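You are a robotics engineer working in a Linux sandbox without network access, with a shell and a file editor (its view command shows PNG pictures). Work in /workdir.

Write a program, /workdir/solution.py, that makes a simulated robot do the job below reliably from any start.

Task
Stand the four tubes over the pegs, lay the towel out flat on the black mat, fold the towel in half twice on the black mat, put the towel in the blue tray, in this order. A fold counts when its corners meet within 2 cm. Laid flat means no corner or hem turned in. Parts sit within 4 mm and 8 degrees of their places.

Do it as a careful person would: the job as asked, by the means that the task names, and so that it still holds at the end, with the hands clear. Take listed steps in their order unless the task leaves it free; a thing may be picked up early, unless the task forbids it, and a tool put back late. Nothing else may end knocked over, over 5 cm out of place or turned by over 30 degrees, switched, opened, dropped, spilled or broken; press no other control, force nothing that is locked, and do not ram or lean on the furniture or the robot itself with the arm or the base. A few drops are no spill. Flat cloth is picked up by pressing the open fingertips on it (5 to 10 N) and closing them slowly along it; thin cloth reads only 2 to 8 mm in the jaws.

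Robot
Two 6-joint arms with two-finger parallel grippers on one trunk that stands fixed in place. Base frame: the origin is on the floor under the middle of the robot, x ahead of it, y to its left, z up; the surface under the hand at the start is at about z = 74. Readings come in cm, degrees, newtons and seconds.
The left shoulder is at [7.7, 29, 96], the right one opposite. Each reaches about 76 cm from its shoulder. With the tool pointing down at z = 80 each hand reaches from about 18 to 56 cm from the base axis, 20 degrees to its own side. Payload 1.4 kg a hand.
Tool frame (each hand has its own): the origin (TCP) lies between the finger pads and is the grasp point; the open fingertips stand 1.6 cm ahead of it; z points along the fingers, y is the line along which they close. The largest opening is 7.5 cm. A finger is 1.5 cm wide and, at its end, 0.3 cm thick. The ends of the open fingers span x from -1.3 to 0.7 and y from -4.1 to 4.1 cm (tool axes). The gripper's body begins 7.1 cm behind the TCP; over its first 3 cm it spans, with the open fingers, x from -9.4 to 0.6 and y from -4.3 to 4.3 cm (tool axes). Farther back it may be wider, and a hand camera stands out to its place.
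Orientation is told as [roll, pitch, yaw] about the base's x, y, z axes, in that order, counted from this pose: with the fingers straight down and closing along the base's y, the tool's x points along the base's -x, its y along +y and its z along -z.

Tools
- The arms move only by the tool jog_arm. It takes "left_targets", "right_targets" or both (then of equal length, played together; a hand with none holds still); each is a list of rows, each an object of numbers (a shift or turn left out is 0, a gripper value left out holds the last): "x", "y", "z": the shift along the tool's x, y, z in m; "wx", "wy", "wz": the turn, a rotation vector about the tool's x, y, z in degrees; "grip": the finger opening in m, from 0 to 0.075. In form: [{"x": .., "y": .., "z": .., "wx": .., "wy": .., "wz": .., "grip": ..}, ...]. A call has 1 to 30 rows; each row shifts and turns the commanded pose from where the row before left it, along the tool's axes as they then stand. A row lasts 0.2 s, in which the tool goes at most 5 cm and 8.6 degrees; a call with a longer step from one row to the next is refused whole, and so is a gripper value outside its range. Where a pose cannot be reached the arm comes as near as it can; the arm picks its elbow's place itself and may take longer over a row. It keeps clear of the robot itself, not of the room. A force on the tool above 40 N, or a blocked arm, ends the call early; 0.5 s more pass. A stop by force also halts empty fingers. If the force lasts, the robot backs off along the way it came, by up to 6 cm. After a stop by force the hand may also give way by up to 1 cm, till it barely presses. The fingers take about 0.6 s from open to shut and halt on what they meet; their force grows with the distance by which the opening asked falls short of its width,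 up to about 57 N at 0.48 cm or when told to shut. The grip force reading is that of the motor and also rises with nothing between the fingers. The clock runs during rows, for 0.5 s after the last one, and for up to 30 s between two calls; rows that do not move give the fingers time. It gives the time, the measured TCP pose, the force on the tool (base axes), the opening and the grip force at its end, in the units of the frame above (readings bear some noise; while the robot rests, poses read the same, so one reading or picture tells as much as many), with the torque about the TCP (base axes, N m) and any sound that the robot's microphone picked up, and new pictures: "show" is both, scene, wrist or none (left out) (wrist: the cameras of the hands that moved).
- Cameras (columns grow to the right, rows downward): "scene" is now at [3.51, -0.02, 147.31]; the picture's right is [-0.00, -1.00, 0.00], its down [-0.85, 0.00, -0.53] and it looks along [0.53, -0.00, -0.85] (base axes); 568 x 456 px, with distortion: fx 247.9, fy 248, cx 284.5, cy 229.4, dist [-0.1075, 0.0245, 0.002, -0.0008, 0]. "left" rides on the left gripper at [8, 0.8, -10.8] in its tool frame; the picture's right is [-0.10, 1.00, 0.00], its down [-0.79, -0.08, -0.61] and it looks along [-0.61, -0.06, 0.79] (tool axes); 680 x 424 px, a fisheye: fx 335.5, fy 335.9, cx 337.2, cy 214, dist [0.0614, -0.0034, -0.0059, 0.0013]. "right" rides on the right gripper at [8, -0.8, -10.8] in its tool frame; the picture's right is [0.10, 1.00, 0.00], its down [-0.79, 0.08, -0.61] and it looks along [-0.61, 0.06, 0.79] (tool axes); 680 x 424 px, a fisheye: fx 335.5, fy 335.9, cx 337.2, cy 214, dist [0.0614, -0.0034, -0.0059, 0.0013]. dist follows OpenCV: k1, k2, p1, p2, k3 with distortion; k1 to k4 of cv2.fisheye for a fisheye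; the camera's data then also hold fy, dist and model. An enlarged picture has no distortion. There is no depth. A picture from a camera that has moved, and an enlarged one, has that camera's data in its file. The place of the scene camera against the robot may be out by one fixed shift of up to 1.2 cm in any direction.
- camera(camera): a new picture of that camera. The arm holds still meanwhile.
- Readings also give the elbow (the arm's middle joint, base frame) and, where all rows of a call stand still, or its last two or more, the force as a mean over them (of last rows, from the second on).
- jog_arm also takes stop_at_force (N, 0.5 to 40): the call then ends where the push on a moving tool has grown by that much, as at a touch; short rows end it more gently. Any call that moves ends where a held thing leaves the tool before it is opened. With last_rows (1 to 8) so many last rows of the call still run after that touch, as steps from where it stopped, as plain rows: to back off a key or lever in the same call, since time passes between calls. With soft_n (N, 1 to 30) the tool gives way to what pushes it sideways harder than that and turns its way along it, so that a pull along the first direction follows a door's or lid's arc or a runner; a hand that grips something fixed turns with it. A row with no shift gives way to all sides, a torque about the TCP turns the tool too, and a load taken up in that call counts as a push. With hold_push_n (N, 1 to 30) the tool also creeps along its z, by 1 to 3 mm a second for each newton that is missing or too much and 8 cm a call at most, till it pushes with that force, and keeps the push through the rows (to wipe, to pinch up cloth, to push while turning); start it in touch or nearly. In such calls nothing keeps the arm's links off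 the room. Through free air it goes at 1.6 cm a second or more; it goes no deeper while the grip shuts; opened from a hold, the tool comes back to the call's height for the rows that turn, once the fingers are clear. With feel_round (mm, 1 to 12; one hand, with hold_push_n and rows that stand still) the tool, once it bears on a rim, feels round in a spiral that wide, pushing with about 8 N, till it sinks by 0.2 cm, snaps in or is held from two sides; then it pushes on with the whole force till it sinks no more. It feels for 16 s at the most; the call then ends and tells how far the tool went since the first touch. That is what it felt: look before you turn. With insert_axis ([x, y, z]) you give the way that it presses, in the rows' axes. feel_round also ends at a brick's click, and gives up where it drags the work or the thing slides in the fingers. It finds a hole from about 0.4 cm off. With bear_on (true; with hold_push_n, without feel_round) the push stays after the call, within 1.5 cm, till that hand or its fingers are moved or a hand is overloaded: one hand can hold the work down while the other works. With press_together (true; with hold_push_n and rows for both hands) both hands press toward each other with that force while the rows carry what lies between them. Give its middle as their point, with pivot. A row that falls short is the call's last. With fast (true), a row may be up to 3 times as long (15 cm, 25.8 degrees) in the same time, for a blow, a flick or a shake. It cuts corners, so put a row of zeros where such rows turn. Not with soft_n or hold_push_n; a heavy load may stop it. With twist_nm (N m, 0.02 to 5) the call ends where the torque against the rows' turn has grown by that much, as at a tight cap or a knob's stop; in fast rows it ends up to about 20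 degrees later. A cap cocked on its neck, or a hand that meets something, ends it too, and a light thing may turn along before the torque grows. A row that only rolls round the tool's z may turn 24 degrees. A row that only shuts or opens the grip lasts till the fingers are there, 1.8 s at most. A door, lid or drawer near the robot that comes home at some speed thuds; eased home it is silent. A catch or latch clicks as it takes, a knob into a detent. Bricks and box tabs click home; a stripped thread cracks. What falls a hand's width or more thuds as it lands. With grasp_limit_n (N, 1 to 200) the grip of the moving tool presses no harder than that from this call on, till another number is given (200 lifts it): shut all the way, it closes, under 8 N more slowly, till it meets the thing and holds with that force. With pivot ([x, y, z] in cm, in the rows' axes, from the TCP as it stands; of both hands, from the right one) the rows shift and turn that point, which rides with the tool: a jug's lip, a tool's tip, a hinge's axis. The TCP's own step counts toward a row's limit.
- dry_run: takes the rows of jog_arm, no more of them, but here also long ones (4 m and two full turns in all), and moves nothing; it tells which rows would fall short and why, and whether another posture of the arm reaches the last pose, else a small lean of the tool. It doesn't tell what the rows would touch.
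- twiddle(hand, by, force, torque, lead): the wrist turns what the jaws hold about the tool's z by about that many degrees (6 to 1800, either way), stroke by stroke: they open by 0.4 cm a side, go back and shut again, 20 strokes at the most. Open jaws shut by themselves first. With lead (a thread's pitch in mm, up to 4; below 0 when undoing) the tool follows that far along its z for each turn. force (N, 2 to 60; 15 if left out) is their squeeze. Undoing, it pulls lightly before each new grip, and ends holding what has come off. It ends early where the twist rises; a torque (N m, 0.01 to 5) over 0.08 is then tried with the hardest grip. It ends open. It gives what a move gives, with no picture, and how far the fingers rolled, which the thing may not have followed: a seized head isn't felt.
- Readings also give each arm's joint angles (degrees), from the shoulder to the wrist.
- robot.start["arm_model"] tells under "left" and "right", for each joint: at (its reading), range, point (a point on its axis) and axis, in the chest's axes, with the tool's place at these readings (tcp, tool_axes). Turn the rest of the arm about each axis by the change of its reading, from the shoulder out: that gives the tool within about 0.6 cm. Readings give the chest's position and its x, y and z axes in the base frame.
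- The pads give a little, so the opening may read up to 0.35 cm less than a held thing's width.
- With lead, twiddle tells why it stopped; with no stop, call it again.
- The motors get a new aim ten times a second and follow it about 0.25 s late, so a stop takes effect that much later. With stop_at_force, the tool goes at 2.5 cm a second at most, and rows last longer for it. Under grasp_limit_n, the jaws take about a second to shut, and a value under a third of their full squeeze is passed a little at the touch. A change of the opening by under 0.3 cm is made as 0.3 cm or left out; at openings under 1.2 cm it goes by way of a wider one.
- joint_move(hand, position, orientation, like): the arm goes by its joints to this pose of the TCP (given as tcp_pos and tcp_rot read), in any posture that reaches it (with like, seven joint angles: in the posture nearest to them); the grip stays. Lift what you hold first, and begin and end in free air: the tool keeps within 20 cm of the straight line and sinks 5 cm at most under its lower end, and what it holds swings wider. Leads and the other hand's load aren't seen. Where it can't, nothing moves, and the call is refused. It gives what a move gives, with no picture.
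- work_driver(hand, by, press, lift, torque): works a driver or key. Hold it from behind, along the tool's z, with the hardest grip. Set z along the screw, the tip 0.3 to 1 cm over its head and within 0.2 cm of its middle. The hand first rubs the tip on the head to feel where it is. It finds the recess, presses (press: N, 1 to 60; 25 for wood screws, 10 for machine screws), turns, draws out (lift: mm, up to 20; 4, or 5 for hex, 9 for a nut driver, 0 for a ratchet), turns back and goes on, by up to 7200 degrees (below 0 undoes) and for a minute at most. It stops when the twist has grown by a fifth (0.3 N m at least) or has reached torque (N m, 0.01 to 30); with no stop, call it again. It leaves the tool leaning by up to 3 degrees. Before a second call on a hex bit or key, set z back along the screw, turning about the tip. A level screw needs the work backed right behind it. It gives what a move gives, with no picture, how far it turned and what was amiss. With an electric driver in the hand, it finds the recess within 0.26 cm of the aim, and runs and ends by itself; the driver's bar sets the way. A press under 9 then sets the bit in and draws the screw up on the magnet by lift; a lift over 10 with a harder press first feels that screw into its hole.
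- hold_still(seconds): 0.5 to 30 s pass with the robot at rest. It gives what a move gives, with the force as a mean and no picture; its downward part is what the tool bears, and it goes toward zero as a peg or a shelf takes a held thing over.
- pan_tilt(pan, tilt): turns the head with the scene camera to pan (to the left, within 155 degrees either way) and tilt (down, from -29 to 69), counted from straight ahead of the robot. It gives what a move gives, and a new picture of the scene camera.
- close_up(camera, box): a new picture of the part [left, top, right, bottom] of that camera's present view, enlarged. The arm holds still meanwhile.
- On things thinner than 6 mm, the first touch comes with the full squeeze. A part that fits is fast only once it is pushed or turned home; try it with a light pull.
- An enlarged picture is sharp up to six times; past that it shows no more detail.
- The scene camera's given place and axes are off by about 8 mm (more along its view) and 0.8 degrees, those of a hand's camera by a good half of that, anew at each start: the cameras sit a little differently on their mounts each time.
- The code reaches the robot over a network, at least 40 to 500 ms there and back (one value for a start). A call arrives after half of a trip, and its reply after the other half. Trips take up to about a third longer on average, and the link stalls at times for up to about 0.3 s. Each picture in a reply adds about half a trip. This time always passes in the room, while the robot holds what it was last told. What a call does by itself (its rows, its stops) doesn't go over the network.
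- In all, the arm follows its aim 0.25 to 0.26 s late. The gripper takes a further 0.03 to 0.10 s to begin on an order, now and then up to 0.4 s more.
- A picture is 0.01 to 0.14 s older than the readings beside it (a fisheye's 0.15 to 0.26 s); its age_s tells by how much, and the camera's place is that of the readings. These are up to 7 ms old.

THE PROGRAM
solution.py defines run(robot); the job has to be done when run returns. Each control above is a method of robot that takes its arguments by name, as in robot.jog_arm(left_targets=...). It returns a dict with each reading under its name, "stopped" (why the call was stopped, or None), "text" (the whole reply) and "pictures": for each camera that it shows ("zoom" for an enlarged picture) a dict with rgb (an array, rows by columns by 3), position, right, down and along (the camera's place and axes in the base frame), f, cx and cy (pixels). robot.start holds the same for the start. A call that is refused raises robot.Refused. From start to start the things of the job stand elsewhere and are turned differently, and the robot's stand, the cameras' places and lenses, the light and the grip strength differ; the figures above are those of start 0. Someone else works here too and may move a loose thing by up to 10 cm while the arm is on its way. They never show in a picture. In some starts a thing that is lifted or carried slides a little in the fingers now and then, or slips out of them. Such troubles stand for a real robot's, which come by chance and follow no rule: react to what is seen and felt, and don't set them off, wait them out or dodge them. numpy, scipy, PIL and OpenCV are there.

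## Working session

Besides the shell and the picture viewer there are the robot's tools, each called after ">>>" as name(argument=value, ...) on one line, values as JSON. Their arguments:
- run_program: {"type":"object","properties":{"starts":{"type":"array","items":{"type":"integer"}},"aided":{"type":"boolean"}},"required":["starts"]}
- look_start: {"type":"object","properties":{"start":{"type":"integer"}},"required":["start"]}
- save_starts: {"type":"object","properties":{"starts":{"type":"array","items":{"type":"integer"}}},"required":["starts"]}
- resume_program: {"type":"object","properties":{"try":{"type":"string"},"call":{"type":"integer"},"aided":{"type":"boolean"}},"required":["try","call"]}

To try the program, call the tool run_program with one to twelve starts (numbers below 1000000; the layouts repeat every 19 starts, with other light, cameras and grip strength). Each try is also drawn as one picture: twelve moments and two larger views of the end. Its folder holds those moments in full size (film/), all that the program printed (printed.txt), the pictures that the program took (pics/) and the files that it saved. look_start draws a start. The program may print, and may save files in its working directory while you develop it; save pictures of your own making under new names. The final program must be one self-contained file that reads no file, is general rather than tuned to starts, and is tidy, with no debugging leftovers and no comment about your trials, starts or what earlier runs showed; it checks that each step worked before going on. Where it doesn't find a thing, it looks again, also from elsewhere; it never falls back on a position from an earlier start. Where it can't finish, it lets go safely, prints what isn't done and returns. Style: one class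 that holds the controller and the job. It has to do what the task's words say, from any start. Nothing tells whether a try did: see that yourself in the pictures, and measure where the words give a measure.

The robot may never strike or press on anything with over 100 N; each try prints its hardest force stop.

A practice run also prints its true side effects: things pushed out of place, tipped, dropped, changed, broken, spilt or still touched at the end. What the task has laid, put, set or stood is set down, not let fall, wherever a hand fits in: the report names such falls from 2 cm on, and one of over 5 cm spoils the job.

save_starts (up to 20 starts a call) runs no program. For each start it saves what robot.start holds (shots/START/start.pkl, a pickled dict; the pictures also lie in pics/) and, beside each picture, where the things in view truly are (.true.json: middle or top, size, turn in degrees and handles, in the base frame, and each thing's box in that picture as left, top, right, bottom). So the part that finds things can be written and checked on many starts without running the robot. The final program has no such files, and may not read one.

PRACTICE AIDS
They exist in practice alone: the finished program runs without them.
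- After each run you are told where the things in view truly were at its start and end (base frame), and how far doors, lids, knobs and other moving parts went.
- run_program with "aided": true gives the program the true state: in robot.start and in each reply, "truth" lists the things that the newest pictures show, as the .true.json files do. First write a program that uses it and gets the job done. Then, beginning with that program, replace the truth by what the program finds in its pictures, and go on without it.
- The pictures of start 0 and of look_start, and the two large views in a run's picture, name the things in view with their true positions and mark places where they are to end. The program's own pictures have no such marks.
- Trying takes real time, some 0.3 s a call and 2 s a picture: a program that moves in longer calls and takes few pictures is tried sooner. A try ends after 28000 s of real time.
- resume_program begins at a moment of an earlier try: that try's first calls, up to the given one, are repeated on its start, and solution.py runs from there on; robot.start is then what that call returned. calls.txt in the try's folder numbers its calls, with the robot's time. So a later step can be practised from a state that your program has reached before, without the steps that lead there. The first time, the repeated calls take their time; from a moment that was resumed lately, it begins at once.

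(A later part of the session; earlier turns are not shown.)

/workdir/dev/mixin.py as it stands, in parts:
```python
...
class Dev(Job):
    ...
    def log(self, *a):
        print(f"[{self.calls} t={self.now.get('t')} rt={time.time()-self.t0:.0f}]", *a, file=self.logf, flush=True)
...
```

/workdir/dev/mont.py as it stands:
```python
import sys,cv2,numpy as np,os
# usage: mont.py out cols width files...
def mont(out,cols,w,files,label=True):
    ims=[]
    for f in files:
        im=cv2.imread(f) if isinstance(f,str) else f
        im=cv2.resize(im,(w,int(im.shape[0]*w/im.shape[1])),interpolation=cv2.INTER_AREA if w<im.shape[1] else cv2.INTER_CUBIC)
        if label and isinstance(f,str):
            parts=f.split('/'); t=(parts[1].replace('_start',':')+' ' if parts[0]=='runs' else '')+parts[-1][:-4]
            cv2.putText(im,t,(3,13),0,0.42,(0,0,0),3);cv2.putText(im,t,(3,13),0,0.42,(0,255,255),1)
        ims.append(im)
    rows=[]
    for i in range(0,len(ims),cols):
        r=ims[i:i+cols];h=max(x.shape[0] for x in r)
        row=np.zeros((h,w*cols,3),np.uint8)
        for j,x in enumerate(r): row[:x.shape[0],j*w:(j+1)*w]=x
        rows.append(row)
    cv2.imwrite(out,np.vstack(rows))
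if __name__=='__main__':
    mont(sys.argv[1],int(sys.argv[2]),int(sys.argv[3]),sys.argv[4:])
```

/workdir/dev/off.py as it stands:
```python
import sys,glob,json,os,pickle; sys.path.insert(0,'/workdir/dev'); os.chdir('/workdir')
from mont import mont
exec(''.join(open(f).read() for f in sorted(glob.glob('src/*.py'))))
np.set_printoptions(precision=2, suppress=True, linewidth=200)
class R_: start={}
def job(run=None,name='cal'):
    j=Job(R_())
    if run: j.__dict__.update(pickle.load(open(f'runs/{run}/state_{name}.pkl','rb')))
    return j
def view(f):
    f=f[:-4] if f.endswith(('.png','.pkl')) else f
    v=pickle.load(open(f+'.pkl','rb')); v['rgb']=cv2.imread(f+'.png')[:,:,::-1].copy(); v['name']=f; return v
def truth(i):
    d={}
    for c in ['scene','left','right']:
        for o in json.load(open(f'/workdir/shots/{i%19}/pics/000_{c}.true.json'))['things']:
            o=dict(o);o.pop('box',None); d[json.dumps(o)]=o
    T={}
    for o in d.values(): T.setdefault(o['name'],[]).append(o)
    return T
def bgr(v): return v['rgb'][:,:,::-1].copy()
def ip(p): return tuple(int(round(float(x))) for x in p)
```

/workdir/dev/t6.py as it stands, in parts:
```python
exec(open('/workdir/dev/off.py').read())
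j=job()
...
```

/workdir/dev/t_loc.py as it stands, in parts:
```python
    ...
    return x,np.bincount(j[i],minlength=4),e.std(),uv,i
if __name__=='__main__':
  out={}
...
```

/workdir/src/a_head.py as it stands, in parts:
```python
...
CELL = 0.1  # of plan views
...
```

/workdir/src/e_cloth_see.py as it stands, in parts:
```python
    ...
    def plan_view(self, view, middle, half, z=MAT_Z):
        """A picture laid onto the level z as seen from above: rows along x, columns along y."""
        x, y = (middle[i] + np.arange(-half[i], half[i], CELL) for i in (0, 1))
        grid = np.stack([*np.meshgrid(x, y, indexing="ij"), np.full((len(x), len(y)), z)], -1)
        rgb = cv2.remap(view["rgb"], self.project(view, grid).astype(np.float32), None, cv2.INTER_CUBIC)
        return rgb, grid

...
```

```bash
cd /workdir; for r in runs/026*; do echo $r; grep -E "DIST|PINCH|span|ODD|pass" $r/log.txt | grep -v SAVED | cut -c1-190; tail -3 $r/printed.txt; done
```

```text
runs/026_start40
[66 t=105.1 rt=132] DIST [12.98 24.13 26.02 12.96]
[76 t=121.8 rt=174] PINCH ['right'] True [0.18]
[78 t=128.7 rt=196] span 24.653224080920598 24.441867597540824
[91 t=151.4 rt=256] PINCH ['left'] True [0.18]
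[93 t=158.0 rt=272] span 28 23.397948215456097
[98 t=168.9 rt=288] shot v/0098_scene_z pass1 [[59.3, 12.2, 75.0], [35.6, 9.8, 75.4], [36.8, -13.1, 76.1], [60.7, -12.0, 74.4]] 0.83 [23.81 22.94 23.98 24.24]
[105 t=181.1 rt=303] PINCH ['left', 'right'] True [0.14, 0.23]
[107 t=186.8 rt=314] span 20.59505389913295 21.01775624933048
[114 t=198.4 rt=335] shot v/0114_scene_z pass2 [[63.8, 10.4, 75.5], [31.7, 7.4, 75.1], [32.0, -17.3, 74.4], [62.3, -12.3, 74.4]] 0.96 [32.22 24.71 30.78 22.78]
runs/026_start41
[68 t=105.6 rt=133] DIST [12.93 23.65 25.36 12.72]
[78 t=122.6 rt=176] PINCH ['right'] True [0.7]
[80 t=128.6 rt=191] span 23.283363515067748 23.271716744850877
[94 t=152.5 rt=252] PINCH ['left'] True [0.21]
[96 t=159.5 rt=269] span 28 19.704707797360598
[101 t=171.1 rt=290] shot v/0101_scene_z pass1 [[54.6, 2.8, 75.0], [30.9, 7.6, 74.5], [27.5, -8.3, 78.4], [51.1, -9.6, 74.6]] 0.55 [24.17 16.7  23.94 12.96]
[109 t=188.4 rt=314] PINCH ['left', 'right'] False [0.0, 0.39]
[111 t=194.0 rt=325] span 12.323189255525659 12.770564416766796
[118 t=205.3 rt=343] shot v/0118_scene_z pass2 [[50.2, -5.7, 75.1], [30.8, -5.1, 76.1], [30.9, -11.4, 74.9], [59.3, -7.5, 74.4]] 0.39 [19.44  6.41 28.68  9.28]
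runs/026_start42
[62 t=93.6 rt=124] DIST [12.9  25.16 27.52 13.47]
[73 t=110.8 rt=170] PINCH ['right'] True [0.23]
[75 t=116.6 rt=187] span 23.095722663819497 23.406974375163397
[88 t=139.7 rt=247] PINCH ['left'] True [0.21]
[90 t=146.9 rt=269] span 28 22.49579900176126
[95 t=162.4 rt=304] shot v/0095_scene_z pass1 [[61.1, 5.3, 75.3], [36.7, 8.4, 74.5], [35.9, -15.3, 76.4], [54.0, -6.6, 74.4]] 0.61 [24.58 23.78 20.18 13.84]
[97 t=168.7 rt=310] ODD jog_arm {'stopped': 'stopped in row 4 (left hand): the arm was blocked; the commanded pose is now the measured one', 'stopped in row 4 (left hand)': 'the arm was bloc
[105 t=179.2 rt=331] PINCH ['left', 'right'] False [0.0, 0.19]
[107 t=184.8 rt=343] span 11.660696272175844 12.117809803066788
[108 t=189.7 rt=354] ODD jog_arm {'stopped': 'stopped in row 17 (left hand): the held thing left the tool; the commanded pose is now the measured one', 'stopped in row 17 (left hand)': 'the 
[116 t=199.3 rt=369] shot v/0116_scene_z pass2 [[59.5, 5.4, 74.5], [33.8, 0.8, 75.8], [33.0, -15.0, 74.4], [52.1, -7.5, 74.4]] 0.55 [26.08 15.88 20.5  14.82]
runs/026_start43
[83 t=113.3 rt=163] DIST [27.38 33.48 19.65 11.81]
    return float(np.degrees(np.arctan2(v[1], v[0])))
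                                       ~^^^
TypeError: 'NoneType' object is not subscriptable
runs/026_start44
[66 t=105.5 rt=134] DIST [13.91 23.92 25.55 13.2 ]
[75 t=121.5 rt=174] PINCH ['right'] True [0.15]
[77 t=128.7 rt=194] span 24.369297649320032 24.384270951558253
[91 t=153.9 rt=260] PINCH ['left'] True [0.18]
[93 t=161.1 rt=276] span 28 22.798653996915004
[98 t=172.4 rt=295] shot v/0098_scene_z pass1 [[62.0, 9.2, 74.4], [37.2, 7.6, 76.1], [30.3, -11.7, 74.2], [54.5, -2.0, 74.4]] 0.61 [24.91 20.49 26.04 13.48]
[106 t=187.7 rt=318] ODD jog_arm {'stopped': 'stopped in row 5 (right hand): the held thing left the tool; the commanded pose is now the measured one', 'stopped in row 5 (right hand)': 'the 
[108 t=189.7 rt=321] PINCH ['left', 'right'] False [0.2, 0.0]
[110 t=195.7 rt=334] span 12.252863947257998 12.648054582344015
[117 t=208.0 rt=354] shot v/0117_scene_z pass2 [[65.3, 4.4, 74.9], [36.6, 4.8, 74.4], [30.3, 4.8, 74.3], [46.5, 4.0, 74.4]] 0.33 [28.71  6.3  16.23 18.81]
runs/026_start45
[69 t=102.1 rt=134] DIST [13.88 25.48 26.99 13.53]
[80 t=118.8 rt=177] PINCH ['right'] True [0.18]
[82 t=124.5 rt=192] span 26.716687631940122 26.349217961583257
[96 t=149.3 rt=258] PINCH ['left'] True [0.2]
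[98 t=156.2 rt=279] span 28 21.22188860197281
[103 t=168.0 rt=304] shot v/0103_scene_z pass1 [[55.0, 15.1, 75.0], [26.6, 12.4, 75.6], [25.4, -8.5, 74.4], [54.4, -9.1, 75.2]] 0.77 [28.54 20.96 29.02 24.2 ]
[111 t=180.9 rt=324] PINCH ['left', 'right'] False [0.08, 0.16]
[113 t=186.3 rt=334] span 22.769181434930974 23.537483004535094
[120 t=197.6 rt=353] shot v/0120_scene_z pass2 [[59.0, 13.7, 75.5], [27.7, 10.2, 75.6], [25.7, -13.5, 74.4], [57.9, -9.6, 75.3]] 0.96 [31.42 23.81 32.47 23.32]
runs/026_start46
[65 t=98.2 rt=128] DIST [15.57 25.17 26.95 14.71]
[74 t=113.9 rt=171] PINCH ['right'] True [0.18]
[76 t=119.5 rt=188] span 24.613461855851913 25.008673511745588
[89 t=142.6 rt=253] PINCH ['left'] True [0.21]
[91 t=149.2 rt=274] span 28 22.1506890354702
[96 t=160.8 rt=299] shot v/0096_scene_z pass1 [[51.2, 13.0, 74.4], [23.8, 6.0, 75.8], [23.0, -12.9, 74.6], [47.7, -11.1, 74.4]] 0.74 [28.34 18.95 24.77 24.45]
[103 t=173.1 rt=322] PINCH ['left', 'right'] False [0.0, 0.24]
[104 t=177.0 rt=331] ODD jog_arm {'stopped': 'stopped in row 15 (left hand): the arm was blocked (forearm on something outside); the commanded pose is now the measured one', 'hardest press o
[105 t=178.0 rt=333] ODD joint_move {'hardest press of base, trunk or arm so far': '35 N'}
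[106 t=178.9 rt=335] ODD joint_move {'hardest press of base, trunk or arm so far': '35 N'}
[107 t=180.6 rt=337] ODD hold_still {'hardest press of base, trunk or arm so far': '35 N'}
[107 t=180.6 rt=337] span 22.95479869490692 24.787153370218828
[108 t=181.9 rt=340] ODD jog_arm {'stopped': 'stopped in row 3 (left hand): the arm was blocked; the commanded pose is now the measured one', 'hardest press of base, trunk or arm so far': '3
[109 t=183.0 rt=343] ODD joint_move {'hardest press of base, trunk or arm so far': '35 N'}
[110 t=183.9 rt=344] ODD joint_move {'hardest press of base, trunk or arm so far': '35 N'}
[113 t=185.8 rt=350] ODD jog_arm {'stopped': 'stopped in row 4 (left hand): the arm was blocked; the commanded pose is now the measured one', 'hardest press of base, trunk or arm so far': '3
[114 t=186.8 rt=352] ODD joint_move {'hardest press of base, trunk or arm so far': '35 N'}
[115 t=187.7 rt=353] ODD joint_move {'hardest press of base, trunk or arm so far': '35 N'}
[116 t=190.0 rt=354] ODD jog_arm {'stopped': 'stopped in row 7 (left hand): the arm was blocked; the commanded pose is now the measured one', 'hardest press of base, trunk or arm so far': '6
[117 t=190.8 rt=355] ODD joint_move {'stopped': 'stopped (left hand): the arm was blocked; the commanded pose is now the measured one', 'hardest press of base, trunk or arm so far': '66 N', 
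[118 t=191.7 rt=355] ODD joint_move {'hardest press of base, trunk or arm so far': '66 N'}
[119 t=195.0 rt=357] ODD jog_arm {'hardest press of base, trunk or arm so far': '66 N'}
[120 t=195.0 rt=357] shot v/0120_scene_z pass2 [[28.8, -17.8, 74.4], [24.6, -7.9, 75.4], [23.1, -15.4, 74.4], [34.2, -17.8, 74.4]] 0.22 [10.8   7.71 11.36  5.4 ]
runs/026_start47
[66 t=99.3 rt=127] DIST [12.98 25.3  26.78 13.23]
[76 t=114.3 rt=167] PINCH ['right'] True [0.15]
[78 t=119.8 rt=181] span 25.265631802148572 25.421044462681614
[91 t=142.5 rt=240] PINCH ['left'] True [0.21]
[93 t=149.4 rt=259] span 28 21.381534000421002
[98 t=161.1 rt=279] shot v/0098_scene_z pass1 [[54.2, 15.7, 74.7], [25.5, 11.3, 75.8], [26.3, -8.0, 74.4], [54.9, -6.2, 74.4]] 0.76 [29.06 19.37 28.66 21.91]
[105 t=176.8 rt=304] PINCH ['left', 'right'] True [0.2, 0.22]
[107 t=182.1 rt=314] span 19.032605145797564 19.597363619474155
[115 t=195.2 rt=337] shot v/0115_scene_z pass2 [[57.4, 14.0, 75.0], [27.3, 8.2, 75.8], [29.3, -13.1, 74.6], [58.2, -5.2, 74.9]] 0.85 [30.66 21.43 29.96 19.22]
runs/026_start48
[65 t=107.4 rt=125] DIST [12.97 25.02 27.5  12.91]
[75 t=124.8 rt=169] PINCH ['right'] True [0.17]
[77 t=131.0 rt=185] span 26.059371403320384 26.055571382034866
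[90 t=156.4 rt=251] PINCH ['left'] True [0.2]
[92 t=163.6 rt=269] span 28 21.830644963066007
[97 t=175.7 rt=288] shot v/0097_scene_z pass1 [[52.5, 17.1, 74.4], [26.9, 13.2, 75.5], [26.5, -6.6, 74.4], [56.5, -7.0, 75.0]] 0.81 [25.9  19.84 30.01 24.52]
[105 t=194.2 rt=311] PINCH ['left', 'right'] True [0.2, 0.2]
[107 t=199.9 rt=322] span 21.577329017184955 22.181109322550167
[114 t=212.1 rt=344] shot v/0114_scene_z pass2 [[56.9, 15.6, 74.9], [35.4, 19.7, 75.6], [26.9, -2.5, 75.0], [58.7, -8.3, 74.8]] 0.88 [21.92 23.72 32.36 23.96]
runs/026_start49
[67 t=91.1 rt=117] DIST [14.22 25.24 25.72 13.17]
[76 t=105.8 rt=157] PINCH ['right'] True [0.18]
[78 t=112.5 rt=177] span 24.50268201806813 23.73495107987227
[91 t=135.7 rt=237] PINCH ['left'] True [0.15]
[93 t=142.3 rt=254] span 28 23.486241456993756
[98 t=153.7 rt=274] shot v/0098_scene_z pass1 [[50.4, -14.9, 74.8], [23.6, -12.8, 75.4], [22.7, 10.5, 74.4], [52.0, 9.7, 74.4]] 0.91 [26.88 23.34 29.31 24.65]
[105 t=164.7 rt=290] PINCH ['left', 'right'] False [0.18, 0.07]
[107 t=169.9 rt=300] span 22.076449834822743 22.970970064716713
[108 t=171.0 rt=303] ODD jog_arm {'stopped': 'stopped in row 3 (left hand): the arm was blocked (forearm on something outside); the commanded pose is now the measured one', 'stopped in row 3
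[114 t=175.9 rt=312] ODD jog_arm {'stopped': 'stopped in row 6 (left hand): the arm was blocked (forearm on something outside); the commanded pose is now the measured one', 'hardest press of
[115 t=176.6 rt=313] ODD joint_move {'stopped': 'stopped (left hand): the arm was blocked; the commanded pose is now the measured one', 'hardest press of base, trunk or arm so far': '42 N', 
[116 t=177.4 rt=313] ODD joint_move {'hardest press of base, trunk or arm so far': '42 N'}
[117 t=180.6 rt=316] ODD jog_arm {'hardest press of base, trunk or arm so far': '42 N'}
[118 t=180.6 rt=316] shot v/0118_scene_z pass2 [[26.1, -12.7, 75.7], [21.9, -14.1, 75.2], [18.9, 9.4, 74.1], [25.9, 9.4, 74.6]] 0.32 [ 4.46 23.73  7.02 22.13]
runs/026_start50
[68 t=96.5 rt=132] DIST [13.14 22.95 24.57 13.09]
[77 t=110.4 rt=170] PINCH ['right'] True [0.16]
[79 t=116.3 rt=188] span 25.59068427750171 25.589758701122207
[92 t=139.3 rt=252] PINCH ['left'] True [0.21]
[94 t=146.2 rt=271] span 28 21.819822959437012
[99 t=157.7 rt=297] shot v/0099_scene_z pass1 [[56.7, 8.3, 75.2], [26.0, 2.2, 75.8], [25.4, -18.1, 74.6], [53.8, -5.8, 74.4]] 0.69 [31.31 20.34 30.95 14.42]
[105 t=169.0 rt=318] PINCH ['left', 'right'] False [0.09, 0.22]
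[107 t=174.5 rt=333] span 14.048721693562007 14.400929555356932
[114 t=186.0 rt=353] shot v/0114_scene_z pass2 [[59.0, 0.4, 75.1], [29.8, -4.1, 75.8], [25.7, -25.0, 74.4], [49.9, -15.9, 74.7]] 0.76 [29.55 21.34 25.86 18.67]
runs/026_start51
[65 t=101.9 rt=140] DIST [13.44 26.11 27.87 12.95]
[75 t=117.9 rt=180] PINCH ['right'] False [0.12]
[86 t=135.6 rt=225] PINCH ['right'] True [0.23]
[88 t=142.3 rt=245] span 25.29902905772995 25.210170477377186
[101 t=165.7 rt=311] PINCH ['left'] True [0.17]
[103 t=172.7 rt=330] span 28 23.058743437946816
[108 t=184.6 rt=349] shot v/0108_scene_z pass1 [[53.0, 13.3, 75.5], [32.4, 14.4, 75.9], [30.5, -8.6, 76.3], [53.2, -9.2, 75.2]] 0.76 [20.64 23.   22.74 22.5 ]
[116 t=197.1 rt=367] PINCH ['left', 'right'] True [0.17, 0.15]
[118 t=202.5 rt=378] span 19.74631129053461 20.224591768954657
[126 t=216.3 rt=400] shot v/0126_scene_z pass2 [[55.8, 11.6, 74.4], [30.4, 20.3, 74.4], [26.2, -4.5, 75.7], [57.6, -5.4, 75.0]] 0.83 [26.91 25.22 31.43 17.09]
```

```bash
cd /workdir; F=""; for s in 40 41 42 44 45 47 48 50 51; do F="$F $(ls runs/026_start$s/v/*scene_z.png | tail -3)"; done; python3 dev/mont.py pics/m.png 6 320 $F
```

```text
(no output)
```

View /workdir/pics/m.png

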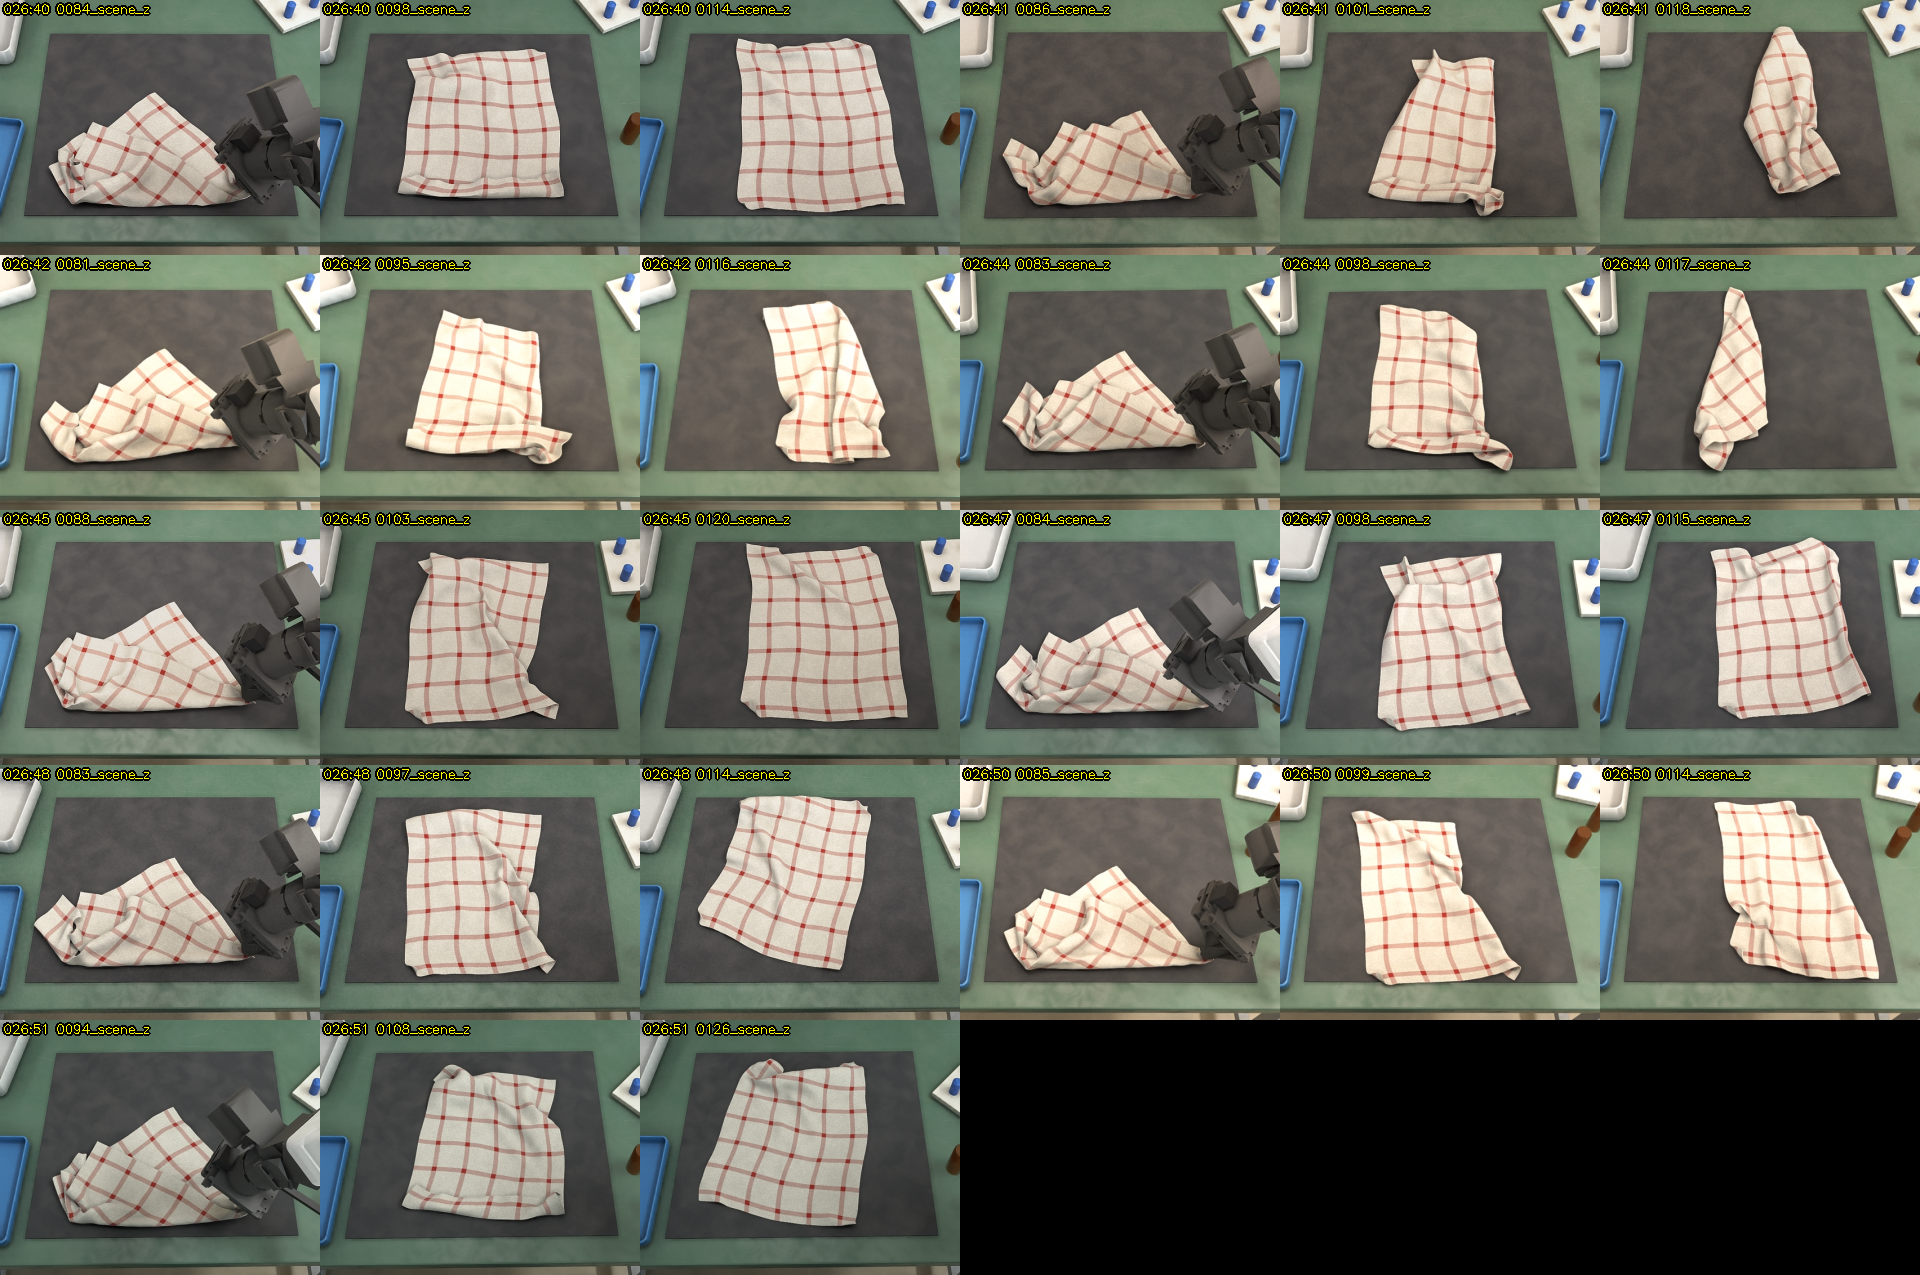

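```bash
cd /workdir; F=""; for s in 40 45 48; do F="$F $(ls runs/026_start$s/v/*_z.png | tail -3)"; done; python3 dev/mont.py pics/m.png 3 600 $F; cat runs/026_start46/printed.txt | head; ls runs/026_start46/film
```

```text
00_0s.png
01_5s.png
02_26s.png
03_39s.png
04_56s.png
05_70s.png
06_86s.png
07_102s.png
08_125s.png
09_143s.png
10_177s.png
11_195s.png
```

View /workdir/pics/m.png

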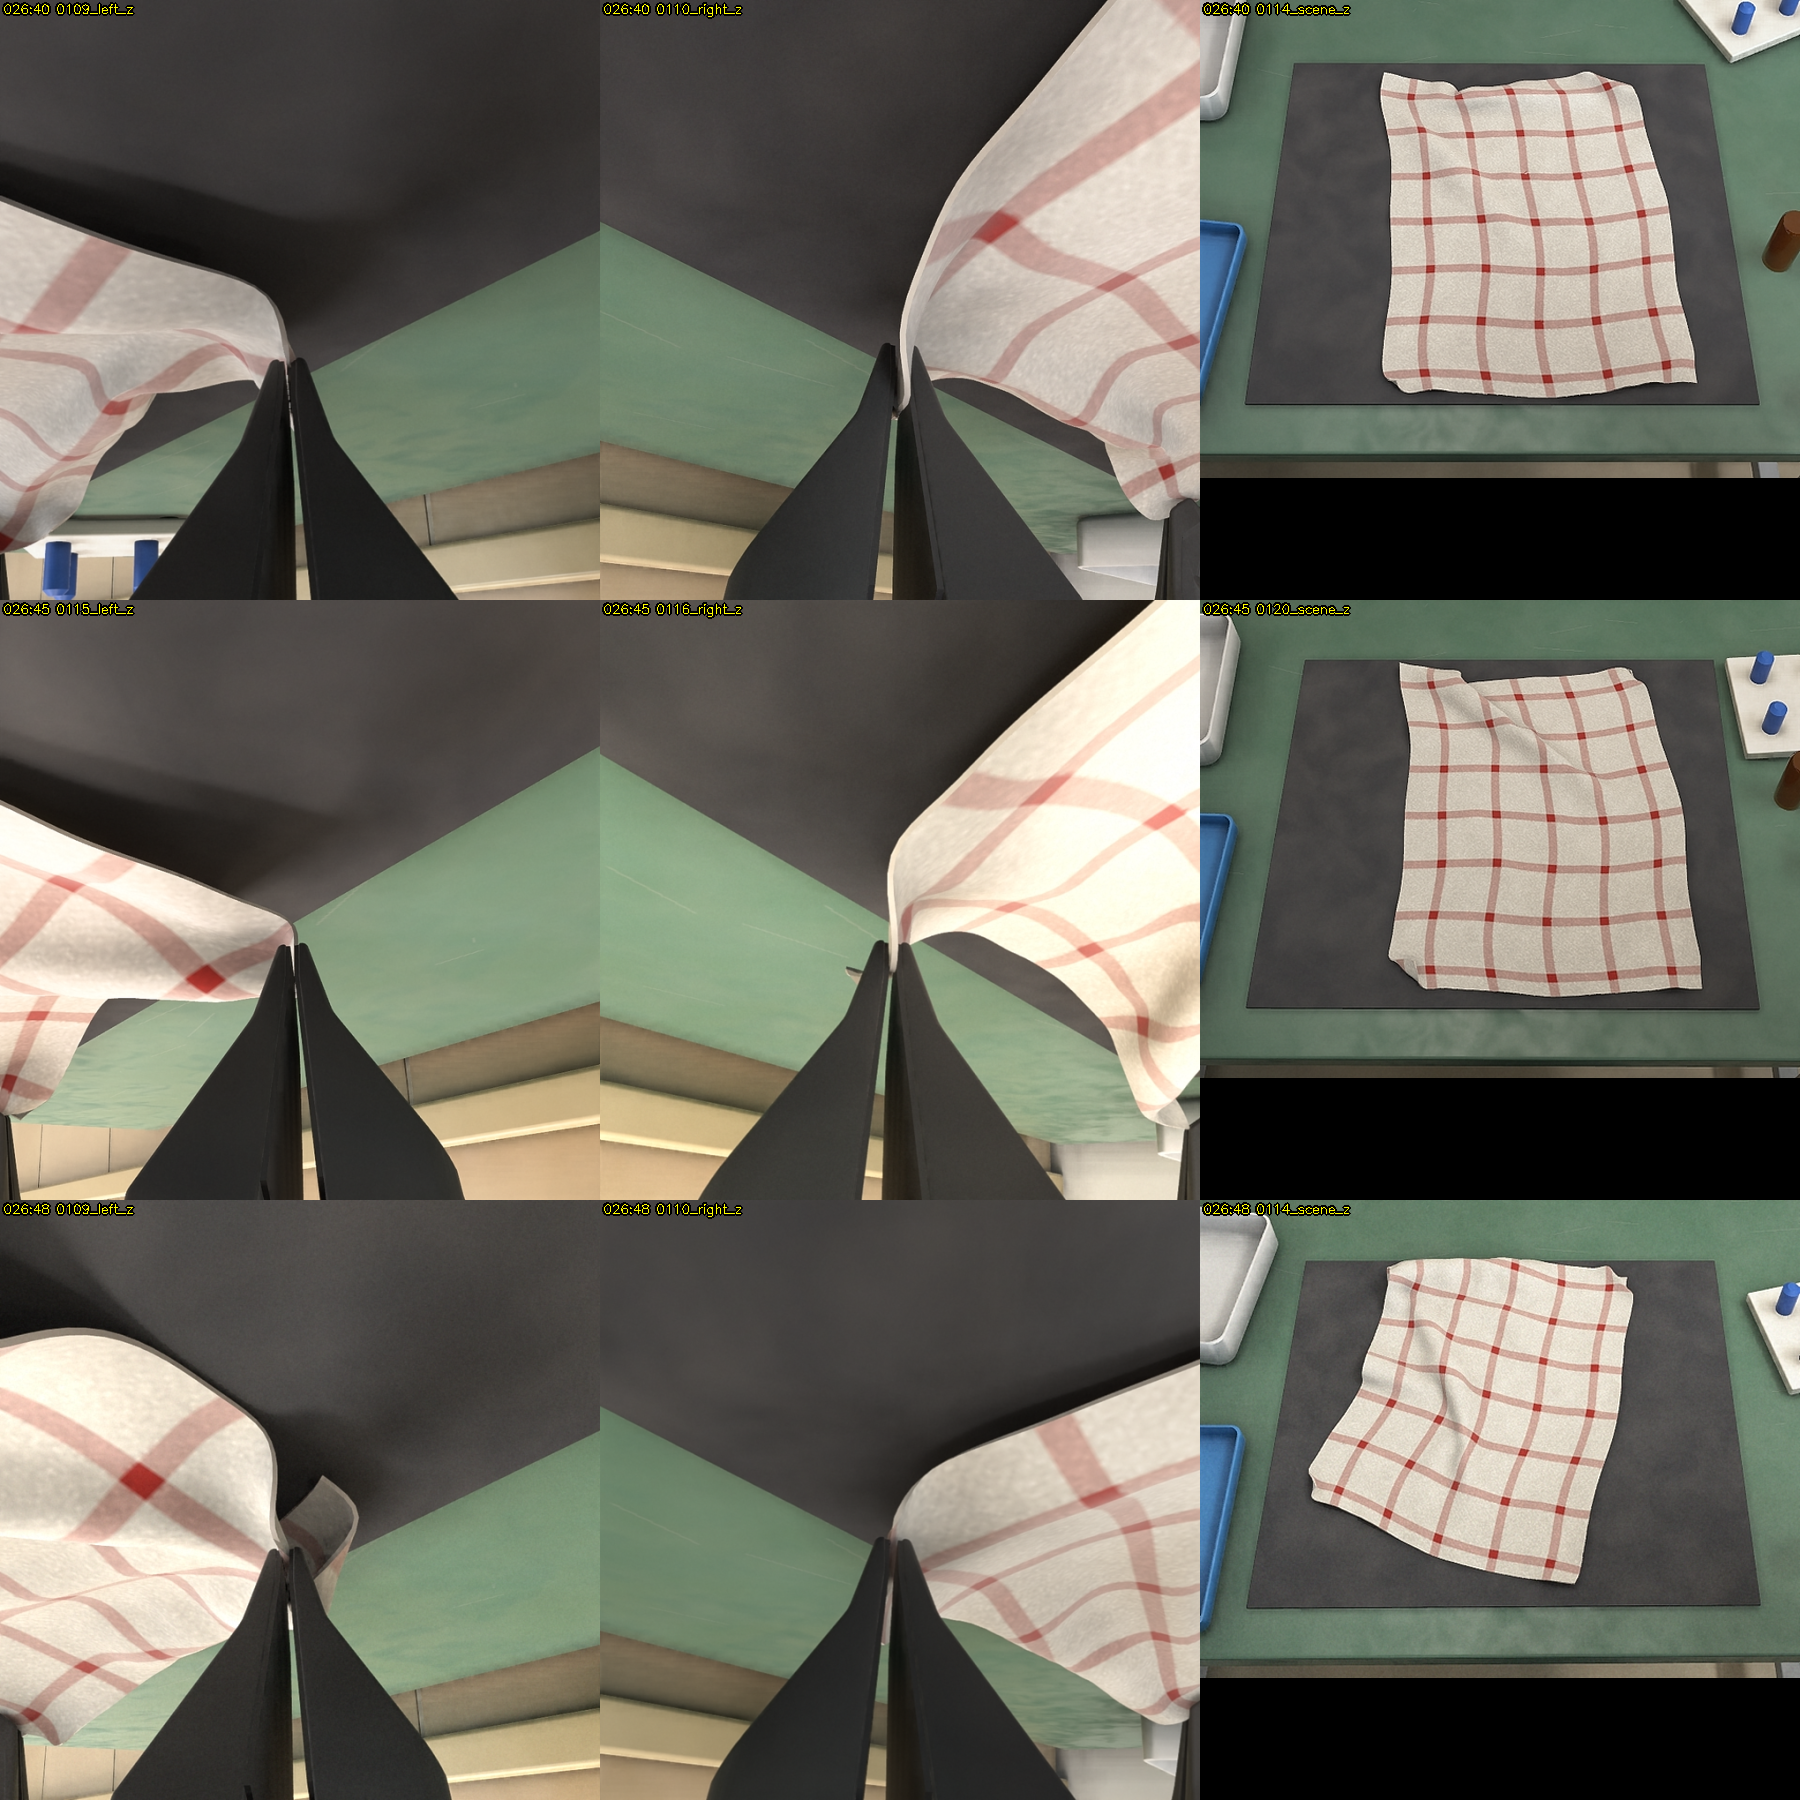

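View /workdir/runs/026_start46/film.png

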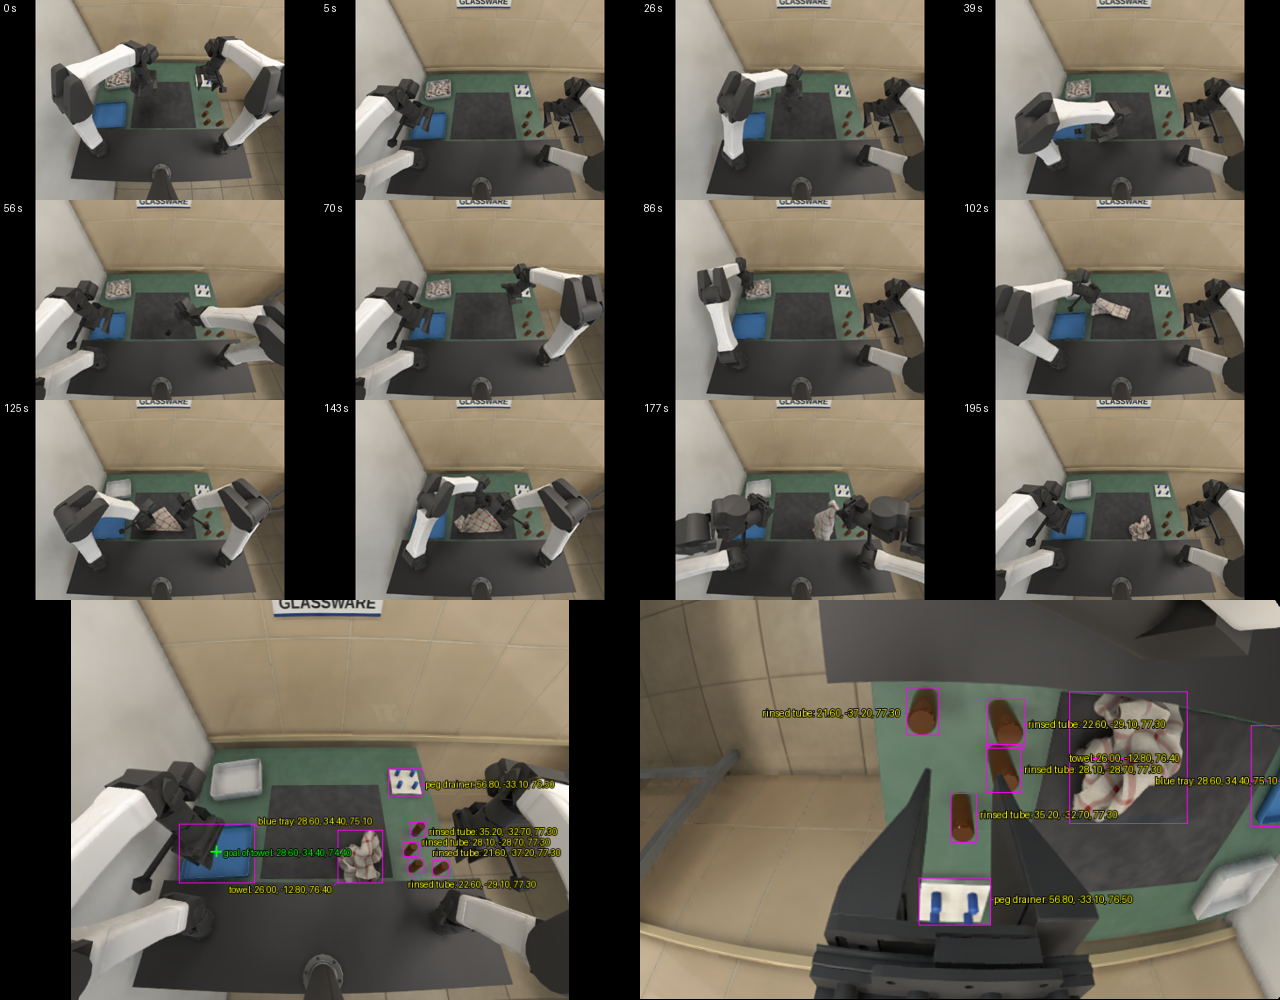

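```bash
cd /workdir; cat > dev/t7.py <<'EOF'
exec(open('/workdir/dev/off.py').read())
import re
def cases(pat):
    out=[]
    for r in sorted(glob.glob('runs/'+pat)):
        if not os.path.exists(r+'/log.txt'): continue
        for l in open(r+'/log.txt'):
            m=re.search(r'shot (\S+) (\w*) (\[\[.*\]\]) ([\d.]+)',l)
            if m: out.append((r+'/'+m[1],m[2],np.array(json.loads(m[3])),float(m[4])))
    return out
if __name__=='__main__':
    j=job(); ims=[]
    C=[c for c in cases('026*') if c[1]=='trail'][:8]+[c for c in cases('026_start4[0257]') if c[1]=='pass1']
    for f,tag,c,o in C:
        v=view(f); rgb,grid=j.plan_view(v,v['mat'][:2],(19,23)); im=rgb[:,:,::-1].copy()
        for k,p in enumerate(c):
            q=ip(((p[:2]-grid[0,0,:2])/CELL)[::-1]); cv2.circle(im,q,4,(255,0,0),1); cv2.putText(im,str(k),(q[0]+5,q[1]),0,0.5,(255,100,0),1)
        ims.append(im[::-1,::-1].copy() if 0 else im)
    mont('pics/m.png',4,460,ims)
EOF
python3 dev/t7.py
```

```text
(no output)
```

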